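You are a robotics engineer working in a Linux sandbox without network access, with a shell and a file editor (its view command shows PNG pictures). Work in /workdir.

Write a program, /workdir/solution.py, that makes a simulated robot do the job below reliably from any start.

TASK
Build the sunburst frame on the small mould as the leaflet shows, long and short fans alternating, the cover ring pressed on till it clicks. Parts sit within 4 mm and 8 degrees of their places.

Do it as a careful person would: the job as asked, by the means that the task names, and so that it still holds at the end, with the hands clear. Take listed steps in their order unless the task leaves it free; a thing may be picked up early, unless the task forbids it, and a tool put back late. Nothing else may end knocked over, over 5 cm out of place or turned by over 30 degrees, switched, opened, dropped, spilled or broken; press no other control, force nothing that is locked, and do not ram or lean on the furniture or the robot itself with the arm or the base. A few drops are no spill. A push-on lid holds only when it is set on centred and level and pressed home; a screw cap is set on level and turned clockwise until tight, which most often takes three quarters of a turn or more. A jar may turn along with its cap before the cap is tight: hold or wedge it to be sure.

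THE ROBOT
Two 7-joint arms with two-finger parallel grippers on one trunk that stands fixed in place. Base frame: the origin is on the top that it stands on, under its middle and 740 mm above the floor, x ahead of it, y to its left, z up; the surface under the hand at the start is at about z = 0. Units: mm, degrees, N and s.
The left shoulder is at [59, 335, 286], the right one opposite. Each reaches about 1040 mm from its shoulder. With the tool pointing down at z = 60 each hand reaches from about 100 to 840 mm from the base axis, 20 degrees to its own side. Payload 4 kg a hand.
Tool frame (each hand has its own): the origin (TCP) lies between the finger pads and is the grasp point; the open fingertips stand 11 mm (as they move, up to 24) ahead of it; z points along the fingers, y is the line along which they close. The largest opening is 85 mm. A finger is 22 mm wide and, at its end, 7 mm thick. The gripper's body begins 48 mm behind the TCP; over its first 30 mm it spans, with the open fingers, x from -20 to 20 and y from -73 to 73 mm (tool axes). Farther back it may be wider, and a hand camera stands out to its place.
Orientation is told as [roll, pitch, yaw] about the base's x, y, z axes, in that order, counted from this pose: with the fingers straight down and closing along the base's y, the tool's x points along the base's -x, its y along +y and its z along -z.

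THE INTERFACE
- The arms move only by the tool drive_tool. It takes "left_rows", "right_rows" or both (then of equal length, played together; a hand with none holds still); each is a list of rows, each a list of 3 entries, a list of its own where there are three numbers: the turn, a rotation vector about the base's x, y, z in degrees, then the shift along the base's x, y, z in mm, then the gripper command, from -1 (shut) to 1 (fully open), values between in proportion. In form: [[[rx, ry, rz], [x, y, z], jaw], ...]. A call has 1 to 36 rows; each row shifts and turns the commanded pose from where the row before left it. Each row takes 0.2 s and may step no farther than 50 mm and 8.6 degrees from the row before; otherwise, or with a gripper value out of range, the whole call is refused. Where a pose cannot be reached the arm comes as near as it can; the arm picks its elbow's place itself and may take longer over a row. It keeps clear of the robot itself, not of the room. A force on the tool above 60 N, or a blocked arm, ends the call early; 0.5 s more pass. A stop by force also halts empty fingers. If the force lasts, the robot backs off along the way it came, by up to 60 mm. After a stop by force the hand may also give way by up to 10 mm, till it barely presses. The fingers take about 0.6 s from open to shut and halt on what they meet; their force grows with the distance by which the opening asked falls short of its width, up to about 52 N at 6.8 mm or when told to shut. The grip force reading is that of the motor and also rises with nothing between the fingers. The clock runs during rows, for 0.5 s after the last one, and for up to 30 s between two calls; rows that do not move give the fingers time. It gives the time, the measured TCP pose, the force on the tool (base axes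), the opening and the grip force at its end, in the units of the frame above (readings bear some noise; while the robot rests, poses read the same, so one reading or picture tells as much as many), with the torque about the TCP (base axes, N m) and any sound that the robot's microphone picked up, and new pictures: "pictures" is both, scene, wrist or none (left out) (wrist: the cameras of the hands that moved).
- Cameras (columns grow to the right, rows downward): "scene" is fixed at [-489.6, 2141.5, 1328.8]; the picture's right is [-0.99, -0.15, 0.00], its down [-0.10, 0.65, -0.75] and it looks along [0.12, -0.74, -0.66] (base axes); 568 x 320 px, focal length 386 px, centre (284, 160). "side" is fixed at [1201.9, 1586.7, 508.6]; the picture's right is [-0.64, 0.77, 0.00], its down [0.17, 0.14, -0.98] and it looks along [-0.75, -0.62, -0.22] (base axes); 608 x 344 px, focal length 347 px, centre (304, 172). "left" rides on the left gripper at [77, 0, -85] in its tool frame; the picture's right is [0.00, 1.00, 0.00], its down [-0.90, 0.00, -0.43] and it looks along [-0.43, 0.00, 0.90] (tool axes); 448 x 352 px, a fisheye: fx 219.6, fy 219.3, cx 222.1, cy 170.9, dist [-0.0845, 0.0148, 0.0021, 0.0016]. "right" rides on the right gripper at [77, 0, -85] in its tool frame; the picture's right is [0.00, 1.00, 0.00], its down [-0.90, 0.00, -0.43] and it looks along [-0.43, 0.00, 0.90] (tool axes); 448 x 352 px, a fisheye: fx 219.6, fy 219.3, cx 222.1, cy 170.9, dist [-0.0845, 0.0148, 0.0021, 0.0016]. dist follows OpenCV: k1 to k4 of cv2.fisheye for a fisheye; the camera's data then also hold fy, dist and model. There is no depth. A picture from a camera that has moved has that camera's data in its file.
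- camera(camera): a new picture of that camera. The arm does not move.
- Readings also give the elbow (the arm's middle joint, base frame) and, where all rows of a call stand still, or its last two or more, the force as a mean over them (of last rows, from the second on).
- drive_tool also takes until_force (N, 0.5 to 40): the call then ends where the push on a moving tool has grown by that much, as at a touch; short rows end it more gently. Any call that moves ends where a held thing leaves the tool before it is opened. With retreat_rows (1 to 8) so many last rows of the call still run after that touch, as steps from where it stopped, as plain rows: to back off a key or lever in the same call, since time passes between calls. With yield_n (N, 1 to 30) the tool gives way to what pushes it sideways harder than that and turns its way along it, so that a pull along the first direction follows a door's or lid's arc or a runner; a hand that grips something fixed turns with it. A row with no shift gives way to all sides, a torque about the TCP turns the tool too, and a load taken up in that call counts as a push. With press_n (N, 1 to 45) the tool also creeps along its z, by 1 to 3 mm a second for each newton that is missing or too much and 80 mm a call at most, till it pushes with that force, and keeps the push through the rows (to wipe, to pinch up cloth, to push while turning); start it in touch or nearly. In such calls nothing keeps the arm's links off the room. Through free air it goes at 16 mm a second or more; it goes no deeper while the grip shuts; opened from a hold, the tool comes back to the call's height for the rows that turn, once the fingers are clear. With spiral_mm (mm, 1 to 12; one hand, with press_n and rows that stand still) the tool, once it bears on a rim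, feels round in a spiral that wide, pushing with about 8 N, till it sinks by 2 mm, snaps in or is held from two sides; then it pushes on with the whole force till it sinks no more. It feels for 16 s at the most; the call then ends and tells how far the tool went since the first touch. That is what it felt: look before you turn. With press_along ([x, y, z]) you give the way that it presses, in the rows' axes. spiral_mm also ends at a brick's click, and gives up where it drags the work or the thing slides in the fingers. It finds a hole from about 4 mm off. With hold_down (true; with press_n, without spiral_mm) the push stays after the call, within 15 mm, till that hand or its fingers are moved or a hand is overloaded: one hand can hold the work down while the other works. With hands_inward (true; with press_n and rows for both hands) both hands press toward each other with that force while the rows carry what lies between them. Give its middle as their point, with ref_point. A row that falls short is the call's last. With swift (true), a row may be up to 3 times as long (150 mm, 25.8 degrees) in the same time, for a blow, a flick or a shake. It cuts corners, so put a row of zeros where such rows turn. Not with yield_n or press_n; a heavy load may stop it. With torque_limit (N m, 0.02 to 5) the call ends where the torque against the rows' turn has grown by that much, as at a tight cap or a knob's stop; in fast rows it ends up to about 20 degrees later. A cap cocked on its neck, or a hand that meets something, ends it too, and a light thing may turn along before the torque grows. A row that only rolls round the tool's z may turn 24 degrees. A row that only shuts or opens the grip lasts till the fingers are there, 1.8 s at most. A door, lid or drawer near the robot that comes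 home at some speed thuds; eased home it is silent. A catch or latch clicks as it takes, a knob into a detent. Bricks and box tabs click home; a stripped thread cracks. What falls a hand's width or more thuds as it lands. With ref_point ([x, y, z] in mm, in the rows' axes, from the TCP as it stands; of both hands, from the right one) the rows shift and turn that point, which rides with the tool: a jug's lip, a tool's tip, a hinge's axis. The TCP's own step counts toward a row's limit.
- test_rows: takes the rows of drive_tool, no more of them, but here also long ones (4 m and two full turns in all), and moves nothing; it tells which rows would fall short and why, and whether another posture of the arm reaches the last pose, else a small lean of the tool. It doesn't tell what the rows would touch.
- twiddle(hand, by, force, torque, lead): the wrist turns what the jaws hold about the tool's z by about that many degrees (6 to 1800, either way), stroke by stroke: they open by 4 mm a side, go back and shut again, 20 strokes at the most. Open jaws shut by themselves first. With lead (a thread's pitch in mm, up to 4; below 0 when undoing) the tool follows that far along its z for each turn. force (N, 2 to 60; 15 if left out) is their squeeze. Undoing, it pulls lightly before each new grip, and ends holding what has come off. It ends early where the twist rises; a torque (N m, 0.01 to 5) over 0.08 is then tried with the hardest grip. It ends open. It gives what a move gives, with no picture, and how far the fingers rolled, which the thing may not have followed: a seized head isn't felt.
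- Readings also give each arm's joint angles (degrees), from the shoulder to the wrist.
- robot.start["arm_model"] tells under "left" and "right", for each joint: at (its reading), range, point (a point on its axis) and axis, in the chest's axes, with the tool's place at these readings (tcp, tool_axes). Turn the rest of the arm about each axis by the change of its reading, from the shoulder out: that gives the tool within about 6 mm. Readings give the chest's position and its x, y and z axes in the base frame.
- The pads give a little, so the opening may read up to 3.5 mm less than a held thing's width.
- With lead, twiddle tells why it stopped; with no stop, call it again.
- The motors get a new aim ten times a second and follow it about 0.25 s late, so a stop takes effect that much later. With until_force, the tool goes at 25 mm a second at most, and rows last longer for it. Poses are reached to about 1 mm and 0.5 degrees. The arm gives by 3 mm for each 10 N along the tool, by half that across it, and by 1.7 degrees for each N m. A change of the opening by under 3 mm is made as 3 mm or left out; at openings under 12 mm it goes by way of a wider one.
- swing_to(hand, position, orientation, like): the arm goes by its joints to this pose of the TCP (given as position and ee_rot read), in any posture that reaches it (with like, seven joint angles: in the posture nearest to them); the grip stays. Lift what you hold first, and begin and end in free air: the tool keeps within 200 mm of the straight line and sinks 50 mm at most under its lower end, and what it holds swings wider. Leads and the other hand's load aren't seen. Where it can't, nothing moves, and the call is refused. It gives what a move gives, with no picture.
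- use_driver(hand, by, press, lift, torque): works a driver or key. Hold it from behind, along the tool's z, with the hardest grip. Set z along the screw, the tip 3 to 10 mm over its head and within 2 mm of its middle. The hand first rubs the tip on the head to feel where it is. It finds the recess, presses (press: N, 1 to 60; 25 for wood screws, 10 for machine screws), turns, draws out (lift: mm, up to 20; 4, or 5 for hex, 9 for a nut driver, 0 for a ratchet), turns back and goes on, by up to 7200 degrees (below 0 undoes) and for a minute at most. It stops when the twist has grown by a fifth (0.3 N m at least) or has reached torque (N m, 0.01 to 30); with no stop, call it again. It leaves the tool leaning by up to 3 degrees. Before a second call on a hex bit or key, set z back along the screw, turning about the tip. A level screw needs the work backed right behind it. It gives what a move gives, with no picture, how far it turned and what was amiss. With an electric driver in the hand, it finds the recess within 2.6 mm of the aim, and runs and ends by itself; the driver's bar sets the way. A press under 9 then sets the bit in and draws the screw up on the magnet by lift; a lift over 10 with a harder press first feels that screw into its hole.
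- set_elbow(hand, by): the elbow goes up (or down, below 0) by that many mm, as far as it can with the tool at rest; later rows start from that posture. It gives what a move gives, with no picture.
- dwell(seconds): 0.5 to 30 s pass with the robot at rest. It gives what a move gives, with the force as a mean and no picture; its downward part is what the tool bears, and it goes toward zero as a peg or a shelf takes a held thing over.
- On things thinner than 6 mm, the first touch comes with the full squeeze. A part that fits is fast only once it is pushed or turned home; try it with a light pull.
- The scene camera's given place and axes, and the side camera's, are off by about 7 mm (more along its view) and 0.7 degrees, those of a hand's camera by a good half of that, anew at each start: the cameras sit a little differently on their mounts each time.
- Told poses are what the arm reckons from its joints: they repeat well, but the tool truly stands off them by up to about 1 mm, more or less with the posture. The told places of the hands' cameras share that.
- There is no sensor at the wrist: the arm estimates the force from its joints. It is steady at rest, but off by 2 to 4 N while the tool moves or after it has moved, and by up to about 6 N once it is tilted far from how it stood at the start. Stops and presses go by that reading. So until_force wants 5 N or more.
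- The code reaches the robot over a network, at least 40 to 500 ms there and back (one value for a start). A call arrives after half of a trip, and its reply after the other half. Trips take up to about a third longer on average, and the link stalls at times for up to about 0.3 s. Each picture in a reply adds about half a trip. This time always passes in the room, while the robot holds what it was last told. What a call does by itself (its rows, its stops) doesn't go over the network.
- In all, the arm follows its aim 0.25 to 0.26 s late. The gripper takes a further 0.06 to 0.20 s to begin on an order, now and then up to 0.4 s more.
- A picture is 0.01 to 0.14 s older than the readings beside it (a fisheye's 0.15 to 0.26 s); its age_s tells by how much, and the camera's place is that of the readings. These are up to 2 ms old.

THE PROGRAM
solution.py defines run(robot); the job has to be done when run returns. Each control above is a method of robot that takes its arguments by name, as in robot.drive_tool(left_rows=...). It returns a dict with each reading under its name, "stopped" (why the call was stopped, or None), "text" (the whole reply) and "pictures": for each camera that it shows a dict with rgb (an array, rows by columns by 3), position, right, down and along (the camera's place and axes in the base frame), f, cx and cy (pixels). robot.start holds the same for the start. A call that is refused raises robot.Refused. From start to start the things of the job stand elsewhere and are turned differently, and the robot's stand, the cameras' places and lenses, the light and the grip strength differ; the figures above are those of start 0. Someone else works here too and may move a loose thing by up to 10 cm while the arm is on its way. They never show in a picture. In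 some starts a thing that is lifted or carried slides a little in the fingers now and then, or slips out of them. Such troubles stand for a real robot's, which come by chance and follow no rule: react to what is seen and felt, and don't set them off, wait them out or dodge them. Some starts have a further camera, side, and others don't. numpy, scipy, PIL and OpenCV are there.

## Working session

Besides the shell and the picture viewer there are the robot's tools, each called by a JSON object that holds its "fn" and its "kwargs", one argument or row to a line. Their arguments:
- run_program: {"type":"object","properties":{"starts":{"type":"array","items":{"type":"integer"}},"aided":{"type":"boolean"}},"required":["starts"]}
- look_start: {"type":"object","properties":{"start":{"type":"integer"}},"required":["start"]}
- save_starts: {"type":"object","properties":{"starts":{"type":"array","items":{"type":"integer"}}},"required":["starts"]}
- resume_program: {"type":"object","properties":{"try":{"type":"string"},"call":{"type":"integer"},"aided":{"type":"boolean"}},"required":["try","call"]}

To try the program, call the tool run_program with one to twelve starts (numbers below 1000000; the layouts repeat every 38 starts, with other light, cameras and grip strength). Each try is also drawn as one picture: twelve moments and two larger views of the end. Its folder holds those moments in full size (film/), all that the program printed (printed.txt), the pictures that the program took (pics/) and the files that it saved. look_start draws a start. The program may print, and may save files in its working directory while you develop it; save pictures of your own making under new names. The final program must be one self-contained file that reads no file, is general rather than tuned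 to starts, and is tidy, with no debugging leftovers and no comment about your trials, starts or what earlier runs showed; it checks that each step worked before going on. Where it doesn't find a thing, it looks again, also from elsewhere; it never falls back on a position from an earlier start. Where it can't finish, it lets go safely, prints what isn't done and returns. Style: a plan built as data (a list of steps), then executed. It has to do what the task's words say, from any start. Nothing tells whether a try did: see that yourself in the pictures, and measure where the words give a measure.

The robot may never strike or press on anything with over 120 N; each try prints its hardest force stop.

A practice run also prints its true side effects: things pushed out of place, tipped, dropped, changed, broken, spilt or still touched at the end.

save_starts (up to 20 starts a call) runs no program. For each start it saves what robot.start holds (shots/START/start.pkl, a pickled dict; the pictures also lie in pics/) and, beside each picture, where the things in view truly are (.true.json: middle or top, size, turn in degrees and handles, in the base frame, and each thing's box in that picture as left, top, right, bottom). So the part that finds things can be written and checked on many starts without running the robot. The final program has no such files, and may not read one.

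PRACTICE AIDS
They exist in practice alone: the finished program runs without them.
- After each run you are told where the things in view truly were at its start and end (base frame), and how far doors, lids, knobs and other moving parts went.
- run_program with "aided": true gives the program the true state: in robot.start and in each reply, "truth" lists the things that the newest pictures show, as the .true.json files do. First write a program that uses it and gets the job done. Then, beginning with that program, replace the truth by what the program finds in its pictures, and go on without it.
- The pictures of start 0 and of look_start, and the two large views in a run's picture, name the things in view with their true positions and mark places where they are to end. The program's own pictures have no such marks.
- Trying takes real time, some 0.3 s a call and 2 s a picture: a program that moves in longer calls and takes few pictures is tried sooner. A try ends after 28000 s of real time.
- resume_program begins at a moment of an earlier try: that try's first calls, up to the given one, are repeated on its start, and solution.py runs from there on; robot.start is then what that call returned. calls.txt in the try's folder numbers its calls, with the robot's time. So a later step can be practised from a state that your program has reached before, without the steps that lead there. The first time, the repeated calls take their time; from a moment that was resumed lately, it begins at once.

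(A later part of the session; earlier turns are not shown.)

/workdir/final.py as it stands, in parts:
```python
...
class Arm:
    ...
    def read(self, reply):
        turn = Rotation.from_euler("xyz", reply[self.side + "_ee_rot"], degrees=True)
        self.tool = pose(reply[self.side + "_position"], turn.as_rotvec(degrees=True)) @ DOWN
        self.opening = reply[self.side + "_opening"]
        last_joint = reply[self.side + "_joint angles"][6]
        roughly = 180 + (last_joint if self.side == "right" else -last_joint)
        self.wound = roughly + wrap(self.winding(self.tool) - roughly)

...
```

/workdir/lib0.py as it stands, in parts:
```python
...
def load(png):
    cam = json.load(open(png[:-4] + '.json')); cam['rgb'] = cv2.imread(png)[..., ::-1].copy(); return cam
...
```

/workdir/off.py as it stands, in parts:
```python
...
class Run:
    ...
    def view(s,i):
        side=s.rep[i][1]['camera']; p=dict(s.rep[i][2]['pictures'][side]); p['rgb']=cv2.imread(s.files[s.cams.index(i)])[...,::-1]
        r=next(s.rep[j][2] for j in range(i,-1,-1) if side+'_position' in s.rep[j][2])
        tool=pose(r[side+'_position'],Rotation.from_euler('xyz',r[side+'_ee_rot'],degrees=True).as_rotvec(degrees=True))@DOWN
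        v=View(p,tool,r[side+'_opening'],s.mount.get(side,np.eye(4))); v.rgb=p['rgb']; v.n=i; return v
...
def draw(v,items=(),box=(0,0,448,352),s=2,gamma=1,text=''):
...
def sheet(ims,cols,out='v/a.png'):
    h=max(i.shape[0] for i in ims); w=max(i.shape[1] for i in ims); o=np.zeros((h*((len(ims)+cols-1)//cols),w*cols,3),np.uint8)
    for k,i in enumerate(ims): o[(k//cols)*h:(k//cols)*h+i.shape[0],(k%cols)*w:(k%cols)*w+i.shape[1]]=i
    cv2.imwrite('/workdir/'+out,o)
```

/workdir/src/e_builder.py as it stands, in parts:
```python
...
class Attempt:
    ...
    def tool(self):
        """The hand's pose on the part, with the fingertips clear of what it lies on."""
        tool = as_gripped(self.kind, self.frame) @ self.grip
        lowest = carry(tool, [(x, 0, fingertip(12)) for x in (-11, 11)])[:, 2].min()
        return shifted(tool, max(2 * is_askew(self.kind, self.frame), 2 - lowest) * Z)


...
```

```bash
cd /workdir && sed -n 495,600p runs/021_start180/log.txt | cut -c1-170
```

```text
   detect short fan 0.96[254.1 253.7 21.2 y135.2 t0.0] 0.96[195.0 194.0 21.4 y135.0 t0.0] 0.96[165.8 164.1 21.7 y134.8 t0.0] 0.42[290.1 394.7 3.2 y-135.5 t0.0]
   measure far short fan [253.5 254.3 19.9 y135.1 t0.0] d [ 0.9 -0.8  0.4] [0.  0.  0.5] sup 0.96
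  #316 t562 l n5 [234.8, 272.4, 72.3] [0.0, -15.9, 135.0] Fz -1.1 op 23.5  
  #317 camera {'camera': 'left'}
   measure find short fan [253.9 253.7 21.1 y135.1 t0.0] d [-0.7  0.1  1.2] [ 0.   0.  -0.1] sup 0.96 0.77
take short fan [253.9 253.7 21.1 y135.1 t0.0] [25.6 0.0 17.3 y180.0 t16.0] None
  #318 t563 l n2 [235.7, 272.1, 71.3] [0.0, -15.9, 135.0] Fz -0.7 op 23.5  
  #319 t566 l n9 until_force=8 [235.4, 271.7, 38.0] [0.0, -15.9, 135.0] Fz -0.6 op 23.5  
  #320 t567 l n2 [235.3, 271.7, 38.2] [0.0, -15.9, 135.0] Fz -0.5 op 12.0  
  #321 t568 l n4 [236.3, 271.6, 49.9] [0.0, -15.9, 135.0] Fz -1.8 op 12.0  
put short fan 11 [29.3 0.0 8.5 y179.9 t15.9]
  #322 t573 l n19 [542.0, 54.8, 114.4] [0.0, -16.1, 23.2] Fz -1.7 op 12.0  
  #323 camera {'camera': 'left'}
   measure track slotted ring [477.6 26.3 57.0 y135.8 t0.0] d [-0.  -0.4  0. ] [0.  0.  0.1] sup 0.94
   measure in_hand short fan [518.5 44.7 98.1 y23.3 t0.0] d [ 0.2  0.  -0.2] [ 0.   0.2 -0. ] sup 0.53
  ** setback the short fan has slid in the fingers
  !! put Setback('the short fan has slid in the fingers')
lay_down short fan [235.7 271.8 38.4 y-44.9 t16.0] 80
  #324 t578 l n22 [235.5, 272.7, 147.9] [0.1, -15.9, 134.9] Fz -0.6 op 12.0  
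  #325 t586 l n33 until_force=6 [235.7, 272.5, 37.9] [0.0, -15.9, 135.0] Fz -1.0 op 12.0 stopped in row 33 (left hand): the force on the tool changed by as much as was as
  #326 t587 l n2 [235.7, 272.5, 37.9] [0.0, -15.9, 135.0] Fz -1.2 op 19.1  
  #327 t589 l n4 [235.9, 272.0, 58.1] [0.0, -15.9, 135.0] Fz -1.4 op 19.1  
comb short fan 11 [221.86219807 286.03780193  40.77433782]
  #328 t592 l n14 [352.9, 337.4, 199.9] [0.2, 0.0, -179.8] Fz -1.9 op 85.3  
  #329 camera {'camera': 'left'}
  #330 t594 l n7 [317.8, 197.6, 199.8] [0.0, 0.0, 179.8] Fz 0.7 op 85.3  
  #331 camera {'camera': 'left'}
  #332 t596 l n4 [328.0, 216.4, 199.9] [0.0, 0.0, 179.8] Fz -0.4 op 85.3  
  #333 camera {'camera': 'left'}
   measure sits short fan [519.2 44.3 68.0 y23.3 t0.0] d [0. 0. 0.] [0. 0. 0.] sup 0.00 0.00 0.00
  !! not seated short fan 11
note_strays short fan [221.86219807 286.03780193  40.77433782]
   detect short fan 0.86[252.7 253.2 19.8 y134.4 t0.0] 0.83[193.5 192.9 19.9 y134.5 t0.0] 0.81[163.3 162.9 19.5 y134.3 t0.0]
inspect
  #334 t607 l n24 [561.2, 38.4, 182.2] [-0.1, 0.1, 8.4] Fz -0.7 op 85.3  
  #335 camera {'camera': 'left'}
   measure track slotted ring [477.4 25.7 57.0 y135.7 t0.0] d [-0.2  0.6  0. ] [ 0.   0.  -0.1] sup 0.99
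  #336 t611 l n14 [464.4, 109.9, 182.6] [-0.1, -0.1, 98.6] Fz -0.7 op 85.3  
  #337 camera {'camera': 'left'}
   measure track slotted ring [477.4 25.5 57.0 y135.7 t0.0] d [-0.1  0.1  0. ] [ 0.  0. -0.] sup 0.94
  #338 t615 l n14 [393.6, 12.1, 181.8] [-0.1, 0.0, -171.8] Fz -1.1 op 85.3  
  #339 camera {'camera': 'left'}
   measure track slotted ring [477.2 25.2 57.0 y135.7 t0.0] d [-0.1  0.4  0. ] [ 0.  0. -0.] sup 0.99
  #340 t618 l n14 [489.2, -58.8, 182.0] [0.0, 0.1, -81.6] Fz -0.2 op 85.3  
  #341 camera {'camera': 'left'}
   measure track slotted ring [477.0 24.9 57.0 y135.5 t0.0] d [-0.   0.4  0. ] [ 0.   0.  -0.2] sup 0.98
   measure sits short fan [434.6 6.8 67.1 y-157.6 t0.0] d [ 0.8 -0.4 -0.9] [ 0.   0.  -0.6] sup 0.00 0.86 0.88 0.91
   measure sits long fan [477.0 70.4 66.9 y90.7 t0.0] d [ 0.2 -0.3 -1.1] [0.  0.  0.2] sup 0.91 0.88 0.88 0.00
   measure sits long fan [445.3 -6.9 67.2 y-134.2 t0.0] d [-0.4  0.  -0.8] [0.  0.  0.3] sup 0.00 0.90 0.94 0.94
   measure sits short fan [520.6 8.5 65.9 y-22.1 t0.0] d [ 1.3  1.  -2.1] [ 0.   0.  -0.2] sup 0.91 0.91 0.00 0.86
   measure sits long fan [532.5 28.7 68.5 y-2.7 t0.0] d [10.2  0.1  0.5] [ 0.   0.  -3.2] sup 0.37 0.35 0.00 0.39
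  !! not seated long fan 10
   measure sits long fan [445.1 57.5 66.2 y136.2 t0.0] d [ 0.3 -0.2 -1.8] [0.  0.  0.7] sup 0.95 0.88 0.96 0.00
   measure sits long fan [477.6 -21.8 67.2 y-89.0 t0.0] d [ 1.4  0.7 -0.8] [0.  0.  0.5] sup 0.88 0.00 0.91 0.94
   measure sits short fan [460.8 -17.5 68.0 y-112.2 t0.0] d [0.1 0.6 0. ] [ 0.   0.  -0.3] sup 0.96 0.00 0.96 0.88
   measure sits short fan [434.6 42.7 66.3 y158.3 t0.0] d [ 0.6 -0.4 -1.7] [0.  0.  0.3] sup 0.00 0.91 0.86 0.88
   measure sits long fan [509.2 58.1 67.0 y44.9 t0.0] d [ 0.9 -0.4 -1. ] [ 0.   0.  -0.6] sup 0.92 0.96 0.00 0.93
   measure sits long fan [430.5 24.5 66.1 y-179.8 t0.0] d [ 1.1 -0.3 -1.9] [ 0.   0.  -0.3] sup 0.00 0.96 0.91 0.88
   measure sits long fan [511.9 -8.1 65.8 y-47.4 t0.0] d [ 2.7 -1.9 -2.2] [ 0.   0.  -2.9] sup 0.96 0.00 0.90 0.96
  !! not seated long fan 8
   measure sits short fan [495.3 -16.3 66.2 y-66.2 t0.0] d [-0.2  1.4 -1.8] [0.  0.  0.8] sup 0.91 0.00 0.88 0.86
note_strays long fan [476.9584559   24.94795238  57.        ]
   detect long fan 0.96[512.7 -8.6 54.5 y-47.5 t5.6] 0.95[525.0 25.4 57.6 y3.7 t4.2] 0.41[464.2 -25.0 31.5 y17.7 t25.6] 0.41[503.8 61.7 73.7 y171.6 t31.1]
  ** setback fans have shifted
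find long fan 8
  #342 t631 l n8 [575.2, -78.0, 178.9] [-0.1, -5.7, -47.4] Fz -0.6 op 24.4  
  #343 camera {'camera': 'left'}
   detect long fan 0.87[531.4 35.8 23.5 y3.1 t0.0] 0.44[573.4 116.3 23.4 y-63.3 t0.0] 0.46[569.2 -61.4 18.9 y61.8 t0.0] 0.43[484.7 -106.4 11.0 y20.4 t0.0] 0.52[384.5 -73.
   measure far long fan [510.5 -7.5 56.3 y-47.6 t6.4] d [-2.1 -0.9  2.7] [ 0.1 -0.7 -0.1] sup 0.96
  #344 t634 l n5 [531.3, -117.9, 179.6] [-0.1, -5.7, -47.4] Fz -0.8 op 24.4  
  #345 camera {'camera': 'left'}
  #346 t636 l n7 [620.0, -37.2, 179.1] [-0.1, -5.7, -47.4] Fz 0.2 op 24.4  
  #347 camera {'camera': 'left'}
   detect long fan 0.91[510.6 -7.3 67.6 y-47.6 t0.0]
  #348 t641 l n7 [538.7, -39.1, 120.2] [0.3, -0.1, -47.7] Fz 0.4 op 19.5  
  #349 camera {'camera': 'left'}
   measure find long fan [510.9 -7.1 67.7 y-47.8 t0.0] d [-0.   0.2  0.1] [ 0.   0.  -0.2] sup 0.92 0.91 0.77 0.96
take long fan [510.9 -7.1 67.7 y-47.8 t0.0] [42.5 0.0 15.2 y180.0 t0.0] 2
  #350 t643 l n2 [539.1, -38.3, 117.8] [0.3, -0.1, -47.7] Fz -0.8 op 19.5  
  #351 t645 l n9 until_force=8 [539.5, -38.5, 84.4] [-0.1, 0.3, -47.7] Fz 0.1 op 19.5  
  #352 t646 l n2 [539.5, -38.4, 85.2] [-0.1, 0.3, -47.7] Fz -0.2 op 11.5  
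  #353 t648 l n4 [539.1, -38.2, 97.2] [-0.1, 0.3, -47.7] Fz -0.9 op 11.5  
lay_on_rack long fan 2 [42.4 0.0 17.7 y-179.9 t0.3]
lay_down long fan [441.4 304.0 38.0 y-44.7 t0.3]
  #354 t654 l n28 [442.4, 305.1, 67.7] [-0.3, 0.3, 135.4] Fz -1.0 op 11.5  
  #355 t657 l n10 until_force=6 [442.5, 304.6, 38.6] [-0.3, 0.3, 135.5] Fz -0.8 op 11.5 stopped in row 10 (left hand): the force on the tool changed by as much as was ask
  #356 t658 l n2 [442.5, 304.6, 38.6] [-0.3, 0.3, 135.5] Fz -1.3 op 18.9  
  #357 t660 l n4 [442.7, 304.3, 58.4] [-0.3, 0.3, 135.5] Fz -2.5 op 18.9  
find long fan 8
  #358 t662 l n6 [396.9, 348.4, 135.7] [0.1, -0.1, 135.1] Fz -1.5 op 23.9  
  #359 camera {'camera': 'left'}
   detect long fan 0.97[471.8 275.0 20.1 y135.6 t0.0] 0.47[349.0 418.8 22.5 y-43.7 t0.0]
   measure far long fan [471.8 275.0 20.0 y135.6 t0.0] d [ 0.5 -0.4 -0.4] [0.  0.  0.4] sup 0.97
  #360 t664 l n6 [441.5, 304.3, 70.5] [0.1, -0.1, 135.6] Fz -0.1 op 23.9  
  #361 camera {'camera': 'left'}
   measure find long fan [472.0 275.2 20.5 y135.7 t0.0] d [-0.  -0.1  0.5] [0.  0.  0.1] sup 0.97 0.96
take long fan [472.0 275.2 20.5 y135.7 t0.0] [42.5 0.0 15.2 y180.0 t0.0] None
  #362 t665 l n2 [441.6, 305.0, 68.3] [0.1, -0.1, 135.6] Fz -0.8 op 23.9  
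  #363 t668 l n9 until_force=8 [441.2, 304.9, 35.0] [0.1, -0.1, 135.6] Fz 0.6 op 23.9  
  #364 t669 l n2 [441.8, 305.2, 35.2] [0.1, -0.1, 135.6] Fz 0.7 op 11.5  
  #365 t671 l n4 [441.7, 304.6, 47.3] [0.1, -0.1, 135.6] Fz -1.7 op 11.5  
put long fan 8 [42.6 0.0 13.1 y179.9 t0.1]
  #366 t677 l n27 [540.7, -35.2, 110.5] [-0.2, -0.1, -44.9] Fz -0.6 op 11.5  
  #367 camera {'camera': 'left'}
   measure track slotted ring [477.2 25.5 57.0 y135.4 t0.0] d [ 0.2 -0.5  0. ] [ 0.   0.  -0.1] sup 0.95
   measure in_hand long fan [510.3 -5.1 97.3 y-44.8 t0.0] d [-0.1 -0.  -0. ] [ 0.3 -0.   0. ] sup 0.92
```

```bash
cd /workdir && cat > t32.py <<'E'
import glob,re,sys,collections
C=collections.Counter()
for d in sorted(sum((glob.glob(f'runs/{int(n):03d}_*') for n in sys.argv[1:]),[])):
    row=[]
    for l in open(d+'/log.txt'):
        m=re.match(r'take (\w+) fan \[.*?\] \[(\S+) \S+ \S+ y\S+ t(\S+)\] (\S+)',l)
        if m and m[4]=='None':
            C[m[1],m[2],m[3]]+=1
            if m[3]!='0.0': row.append(f'{m[1][0]}{m[2]}/{m[3]}')
    if row: print(d[5:],*row)
for k in sorted(C): print(k,C[k])
E
python3 t32.py 19 20 21; grep -n '^put \|sits \|^take' runs/021_start180/log.txt | sed -n 7,48p | cut -c1-150
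```

```text
021_start180 s31.1/16.0 s28.1/24.0 s28.8/8.0 s25.6/16.0 s25.6/16.0 s28.1/24.0 s20.1/16.0 s20.1/16.0
('long', '37.0', '0.0') 16
('long', '42.5', '0.0') 276
('short', '20.1', '16.0') 2
('short', '25.6', '16.0') 2
('short', '28.1', '24.0') 2
('short', '28.8', '8.0') 1
('short', '31.1', '16.0') 1
('short', '32.0', '0.0') 1
('short', '37.5', '0.0') 282
120:take long fan [441.9 243.7 21.2 y135.3 t0.0] [42.5 0.0 15.2 y180.0 t0.0] None
125:put long fan 0 [42.2 0.0 14.4 y-180.0 t0.1]
139:   measure sits long fan [444.7 56.3 67.6 y135.8 t0.0] d [ 0.1  0.  -0.4] [0.  0.  0.2] sup 0.88
148:take long fan [411.8 214.1 20.1 y135.2 t0.0] [42.5 0.0 15.2 y180.0 t0.0] None
153:put long fan 2 [42.6 0.0 12.8 y179.7 t0.1]
167:   measure sits long fan [430.2 24.6 67.3 y-179.9 t0.0] d [ 1.1 -0.5 -0.7] [ 0.   0.  -0.2] sup 0.73
178:take long fan [471.6 274.1 20.5 y135.2 t0.0] [42.5 0.0 15.2 y180.0 t0.0] None
183:put long fan 4 [42.3 0.0 13.7 y-179.8 t0.1]
197:   measure sits long fan [446.0 -7.7 67.2 y-134.9 t0.0] d [-0.4  0.2 -0.8] [ 0.   0.  -0.1] sup 0.88
211:take long fan [382.9 184.7 21.2 y135.3 t0.0] [42.5 0.0 15.2 y180.0 t0.0] None
216:put long fan 6 [42.7 0.0 14.0 y-179.7 t0.1]
230:   measure sits long fan [478.8 -21.5 67.7 y-90.0 t0.0] d [ 0.7  0.5 -0.3] [ 0.   0.  -0.3] sup 0.83
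239:take long fan [353.2 155.0 20.2 y135.5 t0.0] [42.5 0.0 15.2 y180.0 t0.0] None
244:put long fan 8 [41.9 0.0 12.7 y179.8 t0.4]
258:   measure sits long fan [510.3 -7.6 67.7 y-44.6 t0.0] d [ 0.8  0.3 -0.3] [0.  0.  0.1] sup 0.96
267:take long fan [323.6 124.7 20.2 y135.3 t0.0] [42.5 0.0 15.2 y180.0 t0.0] None
272:put long fan 10 [42.6 0.0 12.8 y-179.8 t0.2]
286:   measure sits long fan [522.4 25.6 67.7 y1.0 t0.0] d [-0.3  0.5 -0.3] [0.  0.  0.6] sup 0.96
295:take long fan [294.2 95.3 20.3 y135.6 t0.0] [42.5 0.0 15.2 y180.0 t0.0] None
300:put long fan 12 [42.0 0.0 12.9 y179.9 t0.1]
314:   measure sits long fan [508.6 58.2 67.4 y44.9 t0.0] d [-0.3 -0.  -0.6] [ 0.   0.  -0.7] sup 0.92
328:take long fan [263.8 65.3 21.7 y135.1 t0.0] [42.5 0.0 15.2 y180.0 t0.0] None
333:put long fan 14 [42.6 0.0 13.9 y180.0 t0.0]
347:   measure sits long fan [477.1 70.2 67.5 y90.9 t0.0] d [-0.6  0.  -0.5] [0.  0.  0.2] sup 0.88
360:take short fan [343.2 343.2 20.6 y135.2 t0.0] [32.0 0.0 15.2 y180.0 t0.0] None
365:put short fan 1 [32.2 0.0 13.9 y-179.9 t0.1]
379:   measure sits short fan [435.3 42.1 67.2 y158.1 t0.0] d [ 0.2 -0.2 -0.8] [ 0.  0. -0.] sup 0.91
388:take short fan [284.1 282.9 22.0 y135.0 t0.0] [31.1 0.0 17.3 y180.0 t16.0] None
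393:put short fan 3 [34.6 0.0 8.2 y-179.8 t16.0]
407:   measure sits short fan [435.3 6.5 68.1 y-158.0 t0.0] d [ 0.6 -0.5  0.1] [ 0.   0.  -1.1] sup 0.91
416:take short fan [224.2 223.8 20.8 y135.1 t0.0] [28.1 0.0 17.6 y180.0 t24.0] None
421:put short fan 5 [32.0 0.0 4.1 y-179.8 t23.9]
435:   measure sits short fan [460.5 -17.6 68.2 y-112.2 t0.0] d [0.  0.4 0.2] [ 0.   0.  -0.1] sup 0.81
444:take short fan [372.6 373.3 20.1 y135.1 t0.0] [37.5 0.0 15.2 y180.0 t0.0] None
449:put short fan 7 [37.1 0.0 12.8 y-179.9 t0.3]
463:   measure sits short fan [494.2 -15.5 68.0 y-66.0 t0.0] d [-1.5  0.5 -0. ] [0. 0. 1.] sup 0.86
472:take short fan [313.5 313.0 21.5 y135.0 t0.0] [28.8 0.0 16.5 y180.0 t8.0] None
477:put short fan 9 [30.6 0.0 11.0 y179.9 t8.2]
491:   measure sits short fan [518.9 9.4 68.5 y-21.8 t0.0] d [-0.6 -0.1  0.5] [ 0.  0. -0.] sup 0.65
500:take short fan [253.9 253.7 21.1 y135.1 t0.0] [25.6 0.0 17.3 y180.0 t16.0] None
505:put short fan 11 [29.3 0.0 8.5 y179.9 t15.9]
524:   measure sits short fan [519.2 44.3 68.0 y23.3 t0.0] d [0. 0. 0.] [0. 0. 0.] sup 0.00 0.00 0.00
```

```bash
cd /workdir && sed -n 472,492p runs/021_start180/log.txt | cut -c1-190; cat > t31.py <<'E'
from off import *
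r=Run(21,180)
ims=[draw(r.view(i),s=2,gamma=.8,box=(60,20,400,300)) for i in r.cams if 290<i<340 and r.view(i).tool[0,3]>400][:6]
sheet(ims,3)
E
python3 t31.py
```

```text
take short fan [313.5 313.0 21.5 y135.0 t0.0] [28.8 0.0 16.5 y180.0 t8.0] None
  #301 t533 l n2 [293.3, 333.1, 70.7] [0.2, -8.0, 134.8] Fz -1.2 op 23.5  
  #302 t536 l n9 until_force=8 [292.7, 333.1, 36.9] [0.2, -8.0, 134.8] Fz -0.9 op 23.5  
  #303 t537 l n2 [293.1, 333.2, 37.2] [-0.1, -8.2, 134.9] Fz -0.9 op 12.0  
  #304 t538 l n4 [293.0, 332.9, 49.1] [-0.1, -8.1, 134.9] Fz -2.9 op 12.0  
put short fan 9 [30.6 0.0 11.0 y179.9 t8.2]
  #305 t544 l n24 [545.6, -3.0, 112.7] [-0.2, -8.2, -21.7] Fz -0.2 op 11.5  
  #306 camera {'camera': 'left'}
   measure track slotted ring [478.0 26.5 57.0 y135.8 t0.0] d [ 0.6 -1.7  0. ] [0.  0.  0.3] sup 0.92
   measure in_hand short fan [520.3 7.1 97.4 y-21.6 t0.0] d [ 1.4  0.1 -0.1] [ 0.1 -0.   0. ] sup 0.57
  #307 t545 l n2 [546.9, -1.7, 111.0] [-0.3, -8.2, -22.1] Fz -0.8 op 11.5  
  #308 t548 l n11 until_force=6 [546.8, -1.6, 83.6] [-0.2, -8.2, -22.1] Fz -0.2 op 11.5  
  #309 t549 l n2 [546.8, -1.7, 83.6] [-0.2, -8.2, -22.1] Fz -0.2 op 18.9  
  #310 t551 l n4 [546.7, -1.9, 104.4] [-0.3, -8.2, -22.1] Fz -2.2 op 18.9  
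check short fan 9
  #311 t552 l n2 [546.8, -1.6, 128.7] [-0.3, -8.3, -22.1] Fz -1.1 op 18.9  
  #312 t553 l n4 [556.7, -5.7, 161.6] [0.1, 0.1, -22.2] Fz -1.3 op 59.6  
  #313 camera {'camera': 'left'}
   measure track slotted ring [477.4 26.1 57.0 y135.7 t0.0] d [0.2 0.7 0. ] [ 0.  0. -0.] sup 0.99
   measure sits short fan [518.9 9.4 68.5 y-21.8 t0.0] d [-0.6 -0.1  0.5] [ 0.  0. -0.] sup 0.65
find short fan 11
```

View /workdir/v/a.png

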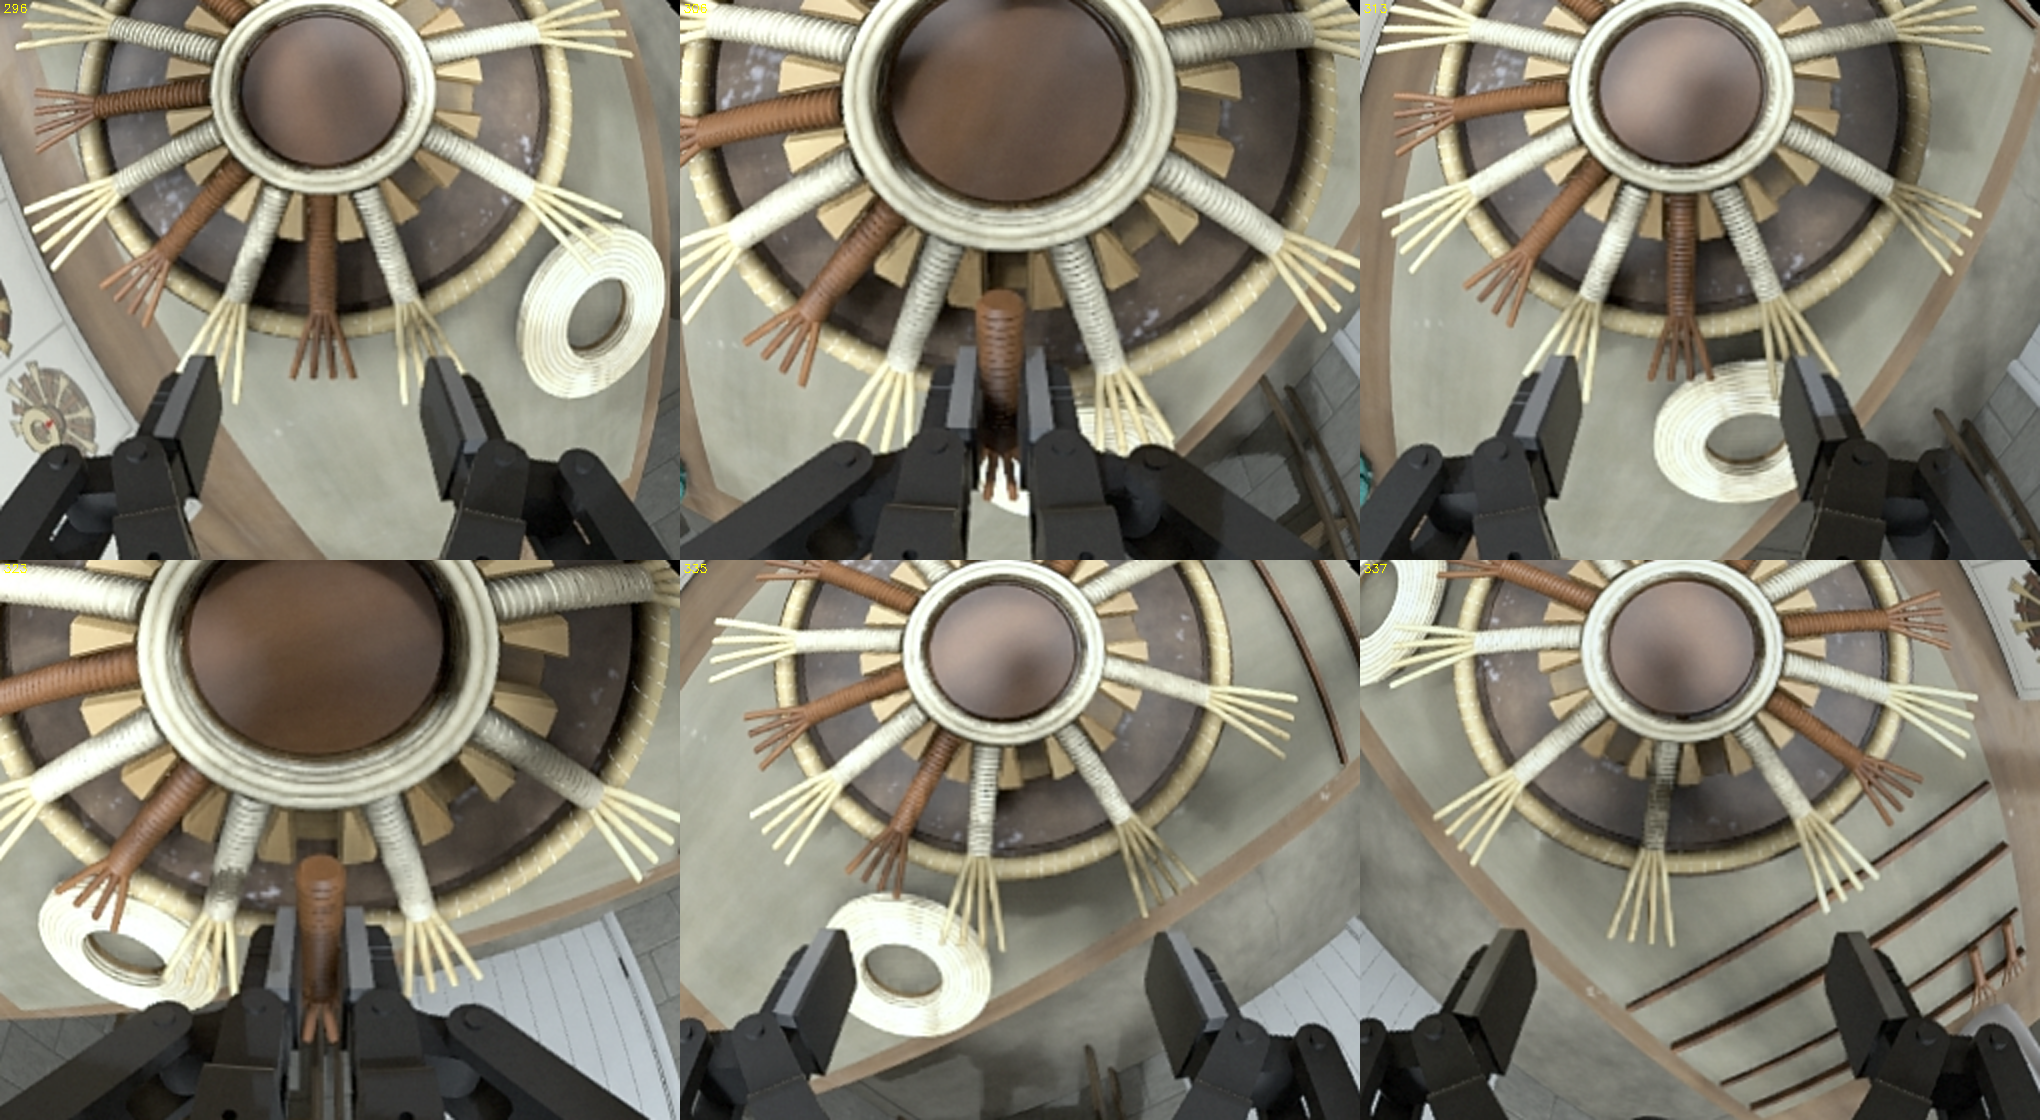

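```bash
cd /workdir && grep -A12 '^put hoop' runs/021_start186/log.txt | cut -c1-230; cat runs/021_start186/printed.txt | head; python3 - <<'E'
import pickle,glob,re
for d in sorted(glob.glob('runs/01[5-9]_*')+glob.glob('runs/02[01]_*')):
    try: R=pickle.load(open(d+'/replies.pkl','rb'))
    except Exception: continue
    for i,(n,k,r) in enumerate(R):
        if r.get('stopped') and 'limit' in r['stopped']: print(d,i,r['text'][:700],'\n')
E
```

```text
put hoop 0 [-0.8 -110.4 24.9 y22.4 t0.0]
  #55 t123 r n16 [597.1, -120.6, 108.6] [0.0, 0.0, -157.6] Fz -1.3 op 12.0  
  #56 camera {'camera': 'right'}
   measure in_hand hoop [554.6 -19.3 84.7 y-0.0 t0.0] d [ 0.4 -0.5  1. ] [0. 0. 0.] sup 0.62
  #57 t124 r n2 [597.1, -120.7, 106.0] [0.0, 0.0, -157.6] Fz -1.0 op 12.0  
  #58 t128 r n13 until_force=6 [598.5, -120.1, 81.6] [0.0, -0.1, -157.6] Fz -0.7 op 12.0 stopped in row 13 (right hand): the force on the tool passed its limit at 60 N (the readings ar {'stops so far': '1, the hardest at 60 N'}
  #59 t129 r n2 [598.0, -120.2, 81.5] [0.0, 0.0, -157.6] Fz 0.3 op 23.6  {'stops so far': '1, the hardest at 60 N'}
  #60 t130 r n4 [598.3, -120.0, 102.0] [0.0, 0.0, -157.6] Fz -0.1 op 23.6  {'stops so far': '1, the hardest at 60 N'}
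check hoop 0
  #61 t131 r n2 [598.1, -120.3, 126.9] [0.0, 0.0, -157.6] Fz 0.3 op 23.6  {'stops so far': '1, the hardest at 60 N'}
  #62 t134 r n9 [507.4, -38.4, 237.2] [0.0, 0.1, -157.6] Fz -1.0 op 60.8  {'stops so far': '1, the hardest at 60 N'}
  #63 camera {'camera': 'right'}
   measure track mould [554.3 -19.7 57.0 y90.1 t0.0] d [-0.3 -0.1  0. ] [0. 0. 0.] sup 0.98
The sunburst frame is built.
runs/018_start126 732 time: 1545.8
left_position: [394.8, 547.6, 359.8]
left_ee_rot: [0.1, 0.3, -179.7]
left_ft_force: [1.0, 0.1, 1.4]
left_ft_torque: [0.01, 0.07, 0.16]
left_opening: 85.1
left_grasp_force: 0.0
left_joint angles: [-31.8, 11.6, 2.1, 83.5, -0.6, 84.7, 33.6]
left_elbow: [129.9, 379.1, 697.9]
right_position: [554.6, 33.9, 85.1]
right_ee_rot: [1.0, 0.4, -179.5]
right_ft_force: [0.7, -0.5, 1.0]
right_ft_torque: [-0.02, 0.35, -0.24]
right_opening: 85.5
right_grasp_force: 1.3
right_joint angles: [22.9, 57.3, -32.1, 63.4, 30.2, 67.3, -54.0]
right_elbow: [386.8, -198.9, 515.8]
right joints allow a turn about the tool's z of: [160.0, -240.0]
chest position: [-0.1, 0.1, 286.0]
chest axes: [[1.0, 0.0, 0.0001] 

runs/018_start126 741 time: 1570.2
left_position: [394.8, 547.6, 359.7]
left_ee_rot: [0.1, 0.3, -179.7]
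left_ft_force: [1.1, 0.1, 1.5]
left_ft_torque: [0.04, 0.11, 0.15]
left_opening: 85.1
left_grasp_force: 0.2
left_joint angles: [-31.8, 11.7, 2.1, 83.5, -0.6, 84.7, 33.6]
left_elbow: [130.1, 379.2, 697.9]
right_position: [557.7, 30.4, 84.7]
right_ee_rot: [1.0, -0.1, 89.4]
right_ft_force: [1.6, -1.6, 2.4]
right_ft_torque: [-0.02, 0.49, -0.11]
right_opening: 86.1
right_grasp_force: 1.4
right_joint angles: [29.6, 54.4, -13.0, 63.1, 10.9, 64.3, -132.8]
right_elbow: [358.9, -166.0, 532.0]
right joints allow a turn about the tool's z of: [70.0, -330.0]
chest position: [-0.1, 0.1, 286.0]
chest axes: [[1.0, 0.0001, 0.000 

runs/018_start126 750 time: 1599.0
left_position: [394.8, 547.5, 359.8]
left_ee_rot: [0.1, 0.3, -179.7]
left_ft_force: [0.3, 0.2, 1.1]
left_ft_torque: [-0.01, -0.01, 0.12]
left_opening: 85.1
left_grasp_force: 0.0
left_joint angles: [-31.8, 11.6, 2.1, 83.5, -0.6, 84.7, 33.6]
left_elbow: [130.1, 379.2, 697.9]
right_position: [553.4, 35.3, 85.2]
right_ee_rot: [-0.9, -0.5, 0.7]
right_ft_force: [-1.3, -2.1, 3.7]
right_ft_torque: [0.28, 0.3, -0.16]
right_opening: 86.1
right_grasp_force: 1.2
right_joint angles: [13.8, 67.2, -62.4, 63.1, 57.4, 78.8, 112.9]
right_elbow: [437.0, -247.0, 453.9]
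right joints allow a turn about the tool's z of: [340.0, -60.0]
chest position: [-0.1, 0.1, 286.0]
chest axes: [[1.0, 0.0, 0.0001], 

runs/018_start126 759 time: 1623.4
left_position: [394.8, 547.6, 359.8]
left_ee_rot: [0.1, 0.3, -179.7]
left_ft_force: [0.0, 0.6, 1.9]
left_ft_torque: [-0.12, -0.07, 0.11]
left_opening: 85.1
left_grasp_force: 0.0
left_joint angles: [-31.8, 11.6, 2.1, 83.5, -0.6, 84.7, 33.6]
left_elbow: [129.9, 379.0, 698.1]
right_position: [556.4, 30.3, 84.9]
right_ee_rot: [-1.3, 0.3, -90.6]
right_ft_force: [0.4, -3.3, 2.1]
right_ft_torque: [0.28, -0.01, -0.3]
right_opening: 86.1
right_grasp_force: 1.6
right_joint angles: [16.5, 61.9, -47.2, 62.3, 41.6, 72.3, 30.3]
right_elbow: [416.0, -231.8, 488.0]
right joints allow a turn about the tool's z of: [250.0, -150.0]
chest position: [-0.1, 0.1, 286.0]
chest axes: [[1.0, 0.0001, 0.00 

runs/018_start126 768 time: 1648.0
left_position: [394.8, 547.6, 359.8]
left_ee_rot: [0.1, 0.3, -179.7]
left_ft_force: [0.3, 0.8, 2.2]
left_ft_torque: [-0.15, -0.08, 0.18]
left_opening: 85.1
left_grasp_force: 0.0
left_joint angles: [-31.8, 11.6, 2.1, 83.5, -0.6, 84.7, 33.6]
left_elbow: [129.9, 379.0, 698.1]
right_position: [553.9, 33.6, 85.1]
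right_ee_rot: [1.0, 0.5, -179.6]
right_ft_force: [-2.8, -1.0, 5.0]
right_ft_torque: [0.07, -0.02, -0.28]
right_opening: 86.1
right_grasp_force: 1.4
right_joint angles: [24.9, 56.0, -27.0, 63.9, 25.6, 65.8, -51.6]
right_elbow: [378.1, -189.2, 523.1]
right joints allow a turn about the tool's z of: [160.0, -240.0]
chest position: [-0.1, 0.1, 286.0]
chest axes: [[1.0, 0.0, 0.00 

runs/018_start126 777 time: 1672.4
left_position: [394.8, 547.6, 359.8]
left_ee_rot: [0.1, 0.3, -179.7]
left_ft_force: [0.1, 1.2, 2.6]
left_ft_torque: [-0.2, -0.16, 0.16]
left_opening: 85.1
left_grasp_force: 0.1
left_joint angles: [-31.8, 11.6, 2.1, 83.5, -0.6, 84.7, 33.6]
left_elbow: [129.9, 379.0, 698.1]
right_position: [558.3, 29.5, 85.0]
right_ee_rot: [1.2, -0.3, 89.3]
right_ft_force: [-1.2, -1.3, 2.5]
right_ft_torque: [-0.2, 0.17, -0.3]
right_opening: 86.1
right_grasp_force: 0.9
right_joint angles: [31.8, 53.9, -7.5, 63.2, 5.7, 64.1, -129.5]
right_elbow: [350.9, -156.1, 534.8]
right joints allow a turn about the tool's z of: [70.0, -330.0]
chest position: [-0.1, 0.1, 286.0]
chest axes: [[1.0, 0.0, 0.0001], [ 

runs/018_start126 786 time: 1701.2
left_position: [394.8, 547.6, 359.8]
left_ee_rot: [0.1, 0.3, -179.7]
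left_ft_force: [0.0, 1.2, 2.3]
left_ft_torque: [-0.18, -0.15, 0.16]
left_opening: 85.1
left_grasp_force: 0.1
left_joint angles: [-31.8, 11.6, 2.1, 83.5, -0.6, 84.7, 33.6]
left_elbow: [129.9, 379.0, 698.1]
right_position: [553.2, 34.2, 85.2]
right_ee_rot: [-0.7, -0.4, 0.1]
right_ft_force: [-2.3, -1.4, 3.2]
right_ft_torque: [0.16, 0.02, -0.16]
right_opening: 85.5
right_grasp_force: 0.6
right_joint angles: [14.3, 65.6, -58.8, 63.5, 54.1, 76.7, 113.6]
right_elbow: [431.1, -244.0, 465.1]
right joints allow a turn about the tool's z of: [340.0, -70.0]
chest position: [-0.1, 0.1, 286.0]
chest axes: [[1.0, 0.0, 0.0001] 

runs/018_start145 48 time: 108.0
left_position: [385.7, 553.1, 360.0]
left_ee_rot: [-0.1, -0.1, -179.9]
left_ft_force: [1.2, 0.6, -1.1]
left_ft_torque: [-0.04, 0.03, -0.07]
left_opening: 85.2
left_grasp_force: 0.1
left_joint angles: [-30.3, 11.1, 5.2, 84.2, -0.8, 84.8, 35.4]
left_elbow: [128.1, 375.8, 699.1]
right_position: [548.7, -120.2, 81.8]
right_ee_rot: [-0.1, 0.3, -157.6]
right_ft_force: [2.4, -0.3, 1.7]
right_ft_torque: [0.07, 0.32, 0.05]
right_opening: 12.0
right_grasp_force: 45.9
right_joint angles: [24.2, 43.2, 1.9, 86.5, -1.9, 50.0, 0.8]
right_elbow: [325.0, -217.1, 592.0]
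right joints allow a turn about the tool's z of: [220.0, -220.0]
chest position: [-0.0, 0.2, 285.6]
chest axes: [[1.0, 0.0, 0.000 

runs/021_start186 58 time: 127.6
left_position: [385.7, 553.6, 360.1]
left_ee_rot: [-0.1, -0.1, -179.9]
left_ft_force: [0.1, 1.2, 0.7]
left_ft_torque: [-0.1, -0.16, -0.08]
left_opening: 85.2
left_grasp_force: 0.0
left_joint angles: [-30.2, 11.1, 5.4, 84.2, -0.9, 84.7, 35.5]
left_elbow: [127.9, 375.9, 699.0]
right_position: [598.5, -120.1, 81.6]
right_ee_rot: [0.0, -0.1, -157.6]
right_ft_force: [-1.2, -1.2, -0.7]
right_ft_torque: [-0.13, 0.01, 0.02]
right_opening: 12.0
right_grasp_force: 47.7
right_joint angles: [17.9, 48.9, -6.3, 74.6, 5.7, 56.8, -2.7]
right_elbow: [363.0, -238.0, 563.0]
right joints allow a turn about the tool's z of: [210.0, -210.0]
chest position: [-0.1, 0.3, 285.9]
chest axes: [[1.0, 0.0, 0. 
```

```bash
cd /workdir && python3 - <<'E'
import glob,re
for d in sorted(glob.glob('runs/019_*')+glob.glob('runs/02[01]_*')):
    L=open(d+'/log.txt').read().split('\n')
    i=next(k for k,l in enumerate(L) if l.startswith('put hoop'))
    seg=L[i:i+12]
    ih=next((l for l in seg if 'in_hand' in l),''); f=next((l for l in seg if 'until_force' in l),'')
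    m=re.search(r'\] d (.*)',ih); n=re.search(r'n(\d+) until_force=6 (\[.*?\]) \[.*?\] Fz (\S+) op (\S+) (stopped in row \d+)?',f)
    print(d[9:],m and m[1],'|',n and n.groups())
E
```

```text
start152 [-0.7 -1.2 -0.1] [0.1 0.  0. ] sup 0.71 | ('13', '[456.8, -180.6, 80.3]', '1.1', '13.2', 'stopped in row 13')
start153 [-0.4  0.3  1. ] [-0.   0.1  0. ] sup 0.63 | ('13', '[598.1, -121.3, 81.8]', '2.7', '12.2', 'stopped in row 13')
start154 [-0.3 -0.8  0.9] [0. 0. 0.] sup 0.72 | ('13', '[598.0, -120.1, 81.4]', '2.8', '11.9', 'stopped in row 13')
start155 [ 0.1 -0.6 -1.9] [ 0. -0.  0.] sup 0.69 | ('13', '[598.5, -71.1, 80.7]', '5.3', '11.9', None)
start156 [-1.1 -1.2 -2.7] [-0.3  0.2  0. ] sup 0.64 | ('13', '[599.5, -119.8, 82.1]', '0.0', '12.2', 'stopped in row 13')
start157 [-0.1 -0.3  1.3] [-0.2  0.2  0. ] sup 0.67 | ('13', '[597.1, -122.3, 81.4]', '1.9', '12.0', 'stopped in row 13')
start158 [-0.4 -0.9 -1.3] [-0.   0.3 -0. ] sup 0.71 | ('13', '[597.9, -121.2, 81.1]', '1.7', '12.2', 'stopped in row 13')
start159 [ 0.1 -0.8  0.9] [-0.2 -0.1  0. ] sup 0.64 | ('13', '[595.4, -121.8, 80.9]', '3.3', '12.0', 'stopped in row 13')
start160 [ 0.9 -0.5 -2.7] [-0.1 -0.   0. ] sup 0.72 | ('13', '[597.3, -122.0, 81.3]', '3.1', '12.0', 'stopped in row 13')
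start161 [-0.  -1.1  1. ] [ 0.1  0.1 -0. ] sup 0.72 | ('13', '[598.7, -121.8, 81.5]', '2.2', '11.9', 'stopped in row 13')
start162 [-0.2 -0.9 -1.1] [-0.1  0.3  0. ] sup 0.72 | ('13', '[547.3, -121.2, 81.1]', '1.1', '11.9', 'stopped in row 13')
start163 [-0.8 -0.5  2.4] [-0.2  0.4 -0. ] sup 0.70 | ('13', '[597.1, -120.4, 81.3]', '1.2', '12.1', 'stopped in row 12')
start164 [ 0.7 -0.7 -3. ] [-0.2  0.2 -0. ] sup 0.64 | ('13', '[597.1, -72.4, 81.3]', '2.5', '12.0', 'stopped in row 13')
start165 [-0.7 -0.5  0.8] [-0. -0.  0.] sup 0.76 | ('13', '[597.9, -121.6, 82.1]', '1.4', '11.5', 'stopped in row 12')
start166 [-1.2 -1.1 -3.2] [-0.   0.1 -0. ] sup 0.68 | ('13', '[599.1, -121.5, 81.2]', '3.7', '12.0', None)
start167 [-0.6  0.1  1.1] [-0. -0.  0.] sup 0.69 | ('13', '[598.6, -120.3, 81.6]', '-0.5', '12.1', 'stopped in row 13')
start168 [ 0.5 -0.9  1.9] [-0.1  0.3  0. ] sup 0.69 | ('13', '[597.8, -121.3, 81.4]', '1.9', '12.0', 'stopped in row 13')
start169 [ 0.1 -0.7  1. ] [ 0. -0.  0.] sup 0.76 | ('13', '[597.3, -120.9, 81.3]', '0.5', '12.1', 'stopped in row 13')
start170 [ 0.6 -0.4 -3.3] [0.1 0.1 0. ] sup 0.64 | ('13', '[598.0, -121.8, 81.1]', '2.2', '12.0', 'stopped in row 13')
start171 [-0.  -1.5  1.8] [-0.2  0.2  0. ] sup 0.69 | ('13', '[506.3, -179.2, 80.6]', '1.1', '13.2', 'stopped in row 13')
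start172 [-0.  -1.3 -0.5] [-0.  0.  0.] sup 0.69 | ('13', '[598.1, -121.4, 81.5]', '1.8', '12.0', 'stopped in row 13')
start173 [-0.7 -0.7 -0.3] [-0.1  0.1  0. ] sup 0.75 | ('13', '[597.0, -121.0, 80.9]', '2.3', '12.0', 'stopped in row 13')
start174 [-0.7 -1.3 -1.4] [0.1 0.  0. ] sup 0.77 | ('13', '[548.4, -120.6, 80.9]', '2.0', '11.9', 'stopped in row 13')
start175 [-0.4 -0.6 -3. ] [ 0.1 -0.1 -0. ] sup 0.71 | ('13', '[597.2, -122.3, 81.0]', '5.6', '12.1', None)
start176 [-0.1 -0.1  1.8] [-0.1  0.1  0. ] sup 0.71 | ('13', '[598.9, -120.5, 80.8]', '0.6', '12.0', 'stopped in row 13')
start177 [ 0.5 -0.9  0.2] [0.1 0.  0. ] sup 0.74 | ('13', '[597.3, -20.9, 81.5]', '1.8', '12.0', 'stopped in row 13')
start178 [-0.5 -0.2  0.3] [ 0.  -0.1  0. ] sup 0.61 | ('13', '[598.3, -119.9, 81.0]', '1.3', '12.0', 'stopped in row 13')
start179 [ 0.1 -0.9  1.5] [ 0.1  0.1 -0. ] sup 0.76 | ('13', '[595.8, -121.4, 80.3]', '1.1', '12.0', 'stopped in row 13')
start180 [ 0.1 -0.4 -0.9] [0.1 0.1 0. ] sup 0.62 | ('13', '[519.4, -76.9, 80.5]', '2.3', '12.0', 'stopped in row 13')
start181 [-0.  -1.4 -1.8] [-0.2 -0.2  0. ] sup 0.76 | ('13', '[597.5, -121.1, 81.3]', '1.4', '12.0', 'stopped in row 13')
start182 [-0.7 -1.5 -1.4] [-0.2 -0.2 -0. ] sup 0.79 | ('13', '[547.6, -121.7, 81.0]', '0.7', '12.1', 'stopped in row 13')
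start183 [ 0.4 -0.7 -0.4] [0. 0. 0.] sup 0.62 | ('13', '[547.5, -122.2, 80.8]', '1.2', '12.0', 'stopped in row 13')
start184 [-0.3 -0.6 -1.9] [-0.1 -0.2  0. ] sup 0.66 | ('13', '[598.5, -121.8, 81.0]', '1.2', '12.0', 'stopped in row 13')
start185 [-1.2 -0.3  2. ] [-0.   0.1  0. ] sup 0.70 | ('13', '[454.4, -180.0, 80.5]', '-0.9', '13.3', 'stopped in row 12')
start186 [ 0.4 -0.5  1. ] [0. 0. 0.] sup 0.62 | ('13', '[598.5, -120.1, 81.6]', '-0.7', '12.0', 'stopped in row 13')
start187 [-0.8 -0.7 -1.8] [0. 0. 0.] sup 0.84 | ('13', '[598.6, -19.7, 81.2]', '0.0', '12.0', 'stopped in row 13')
```

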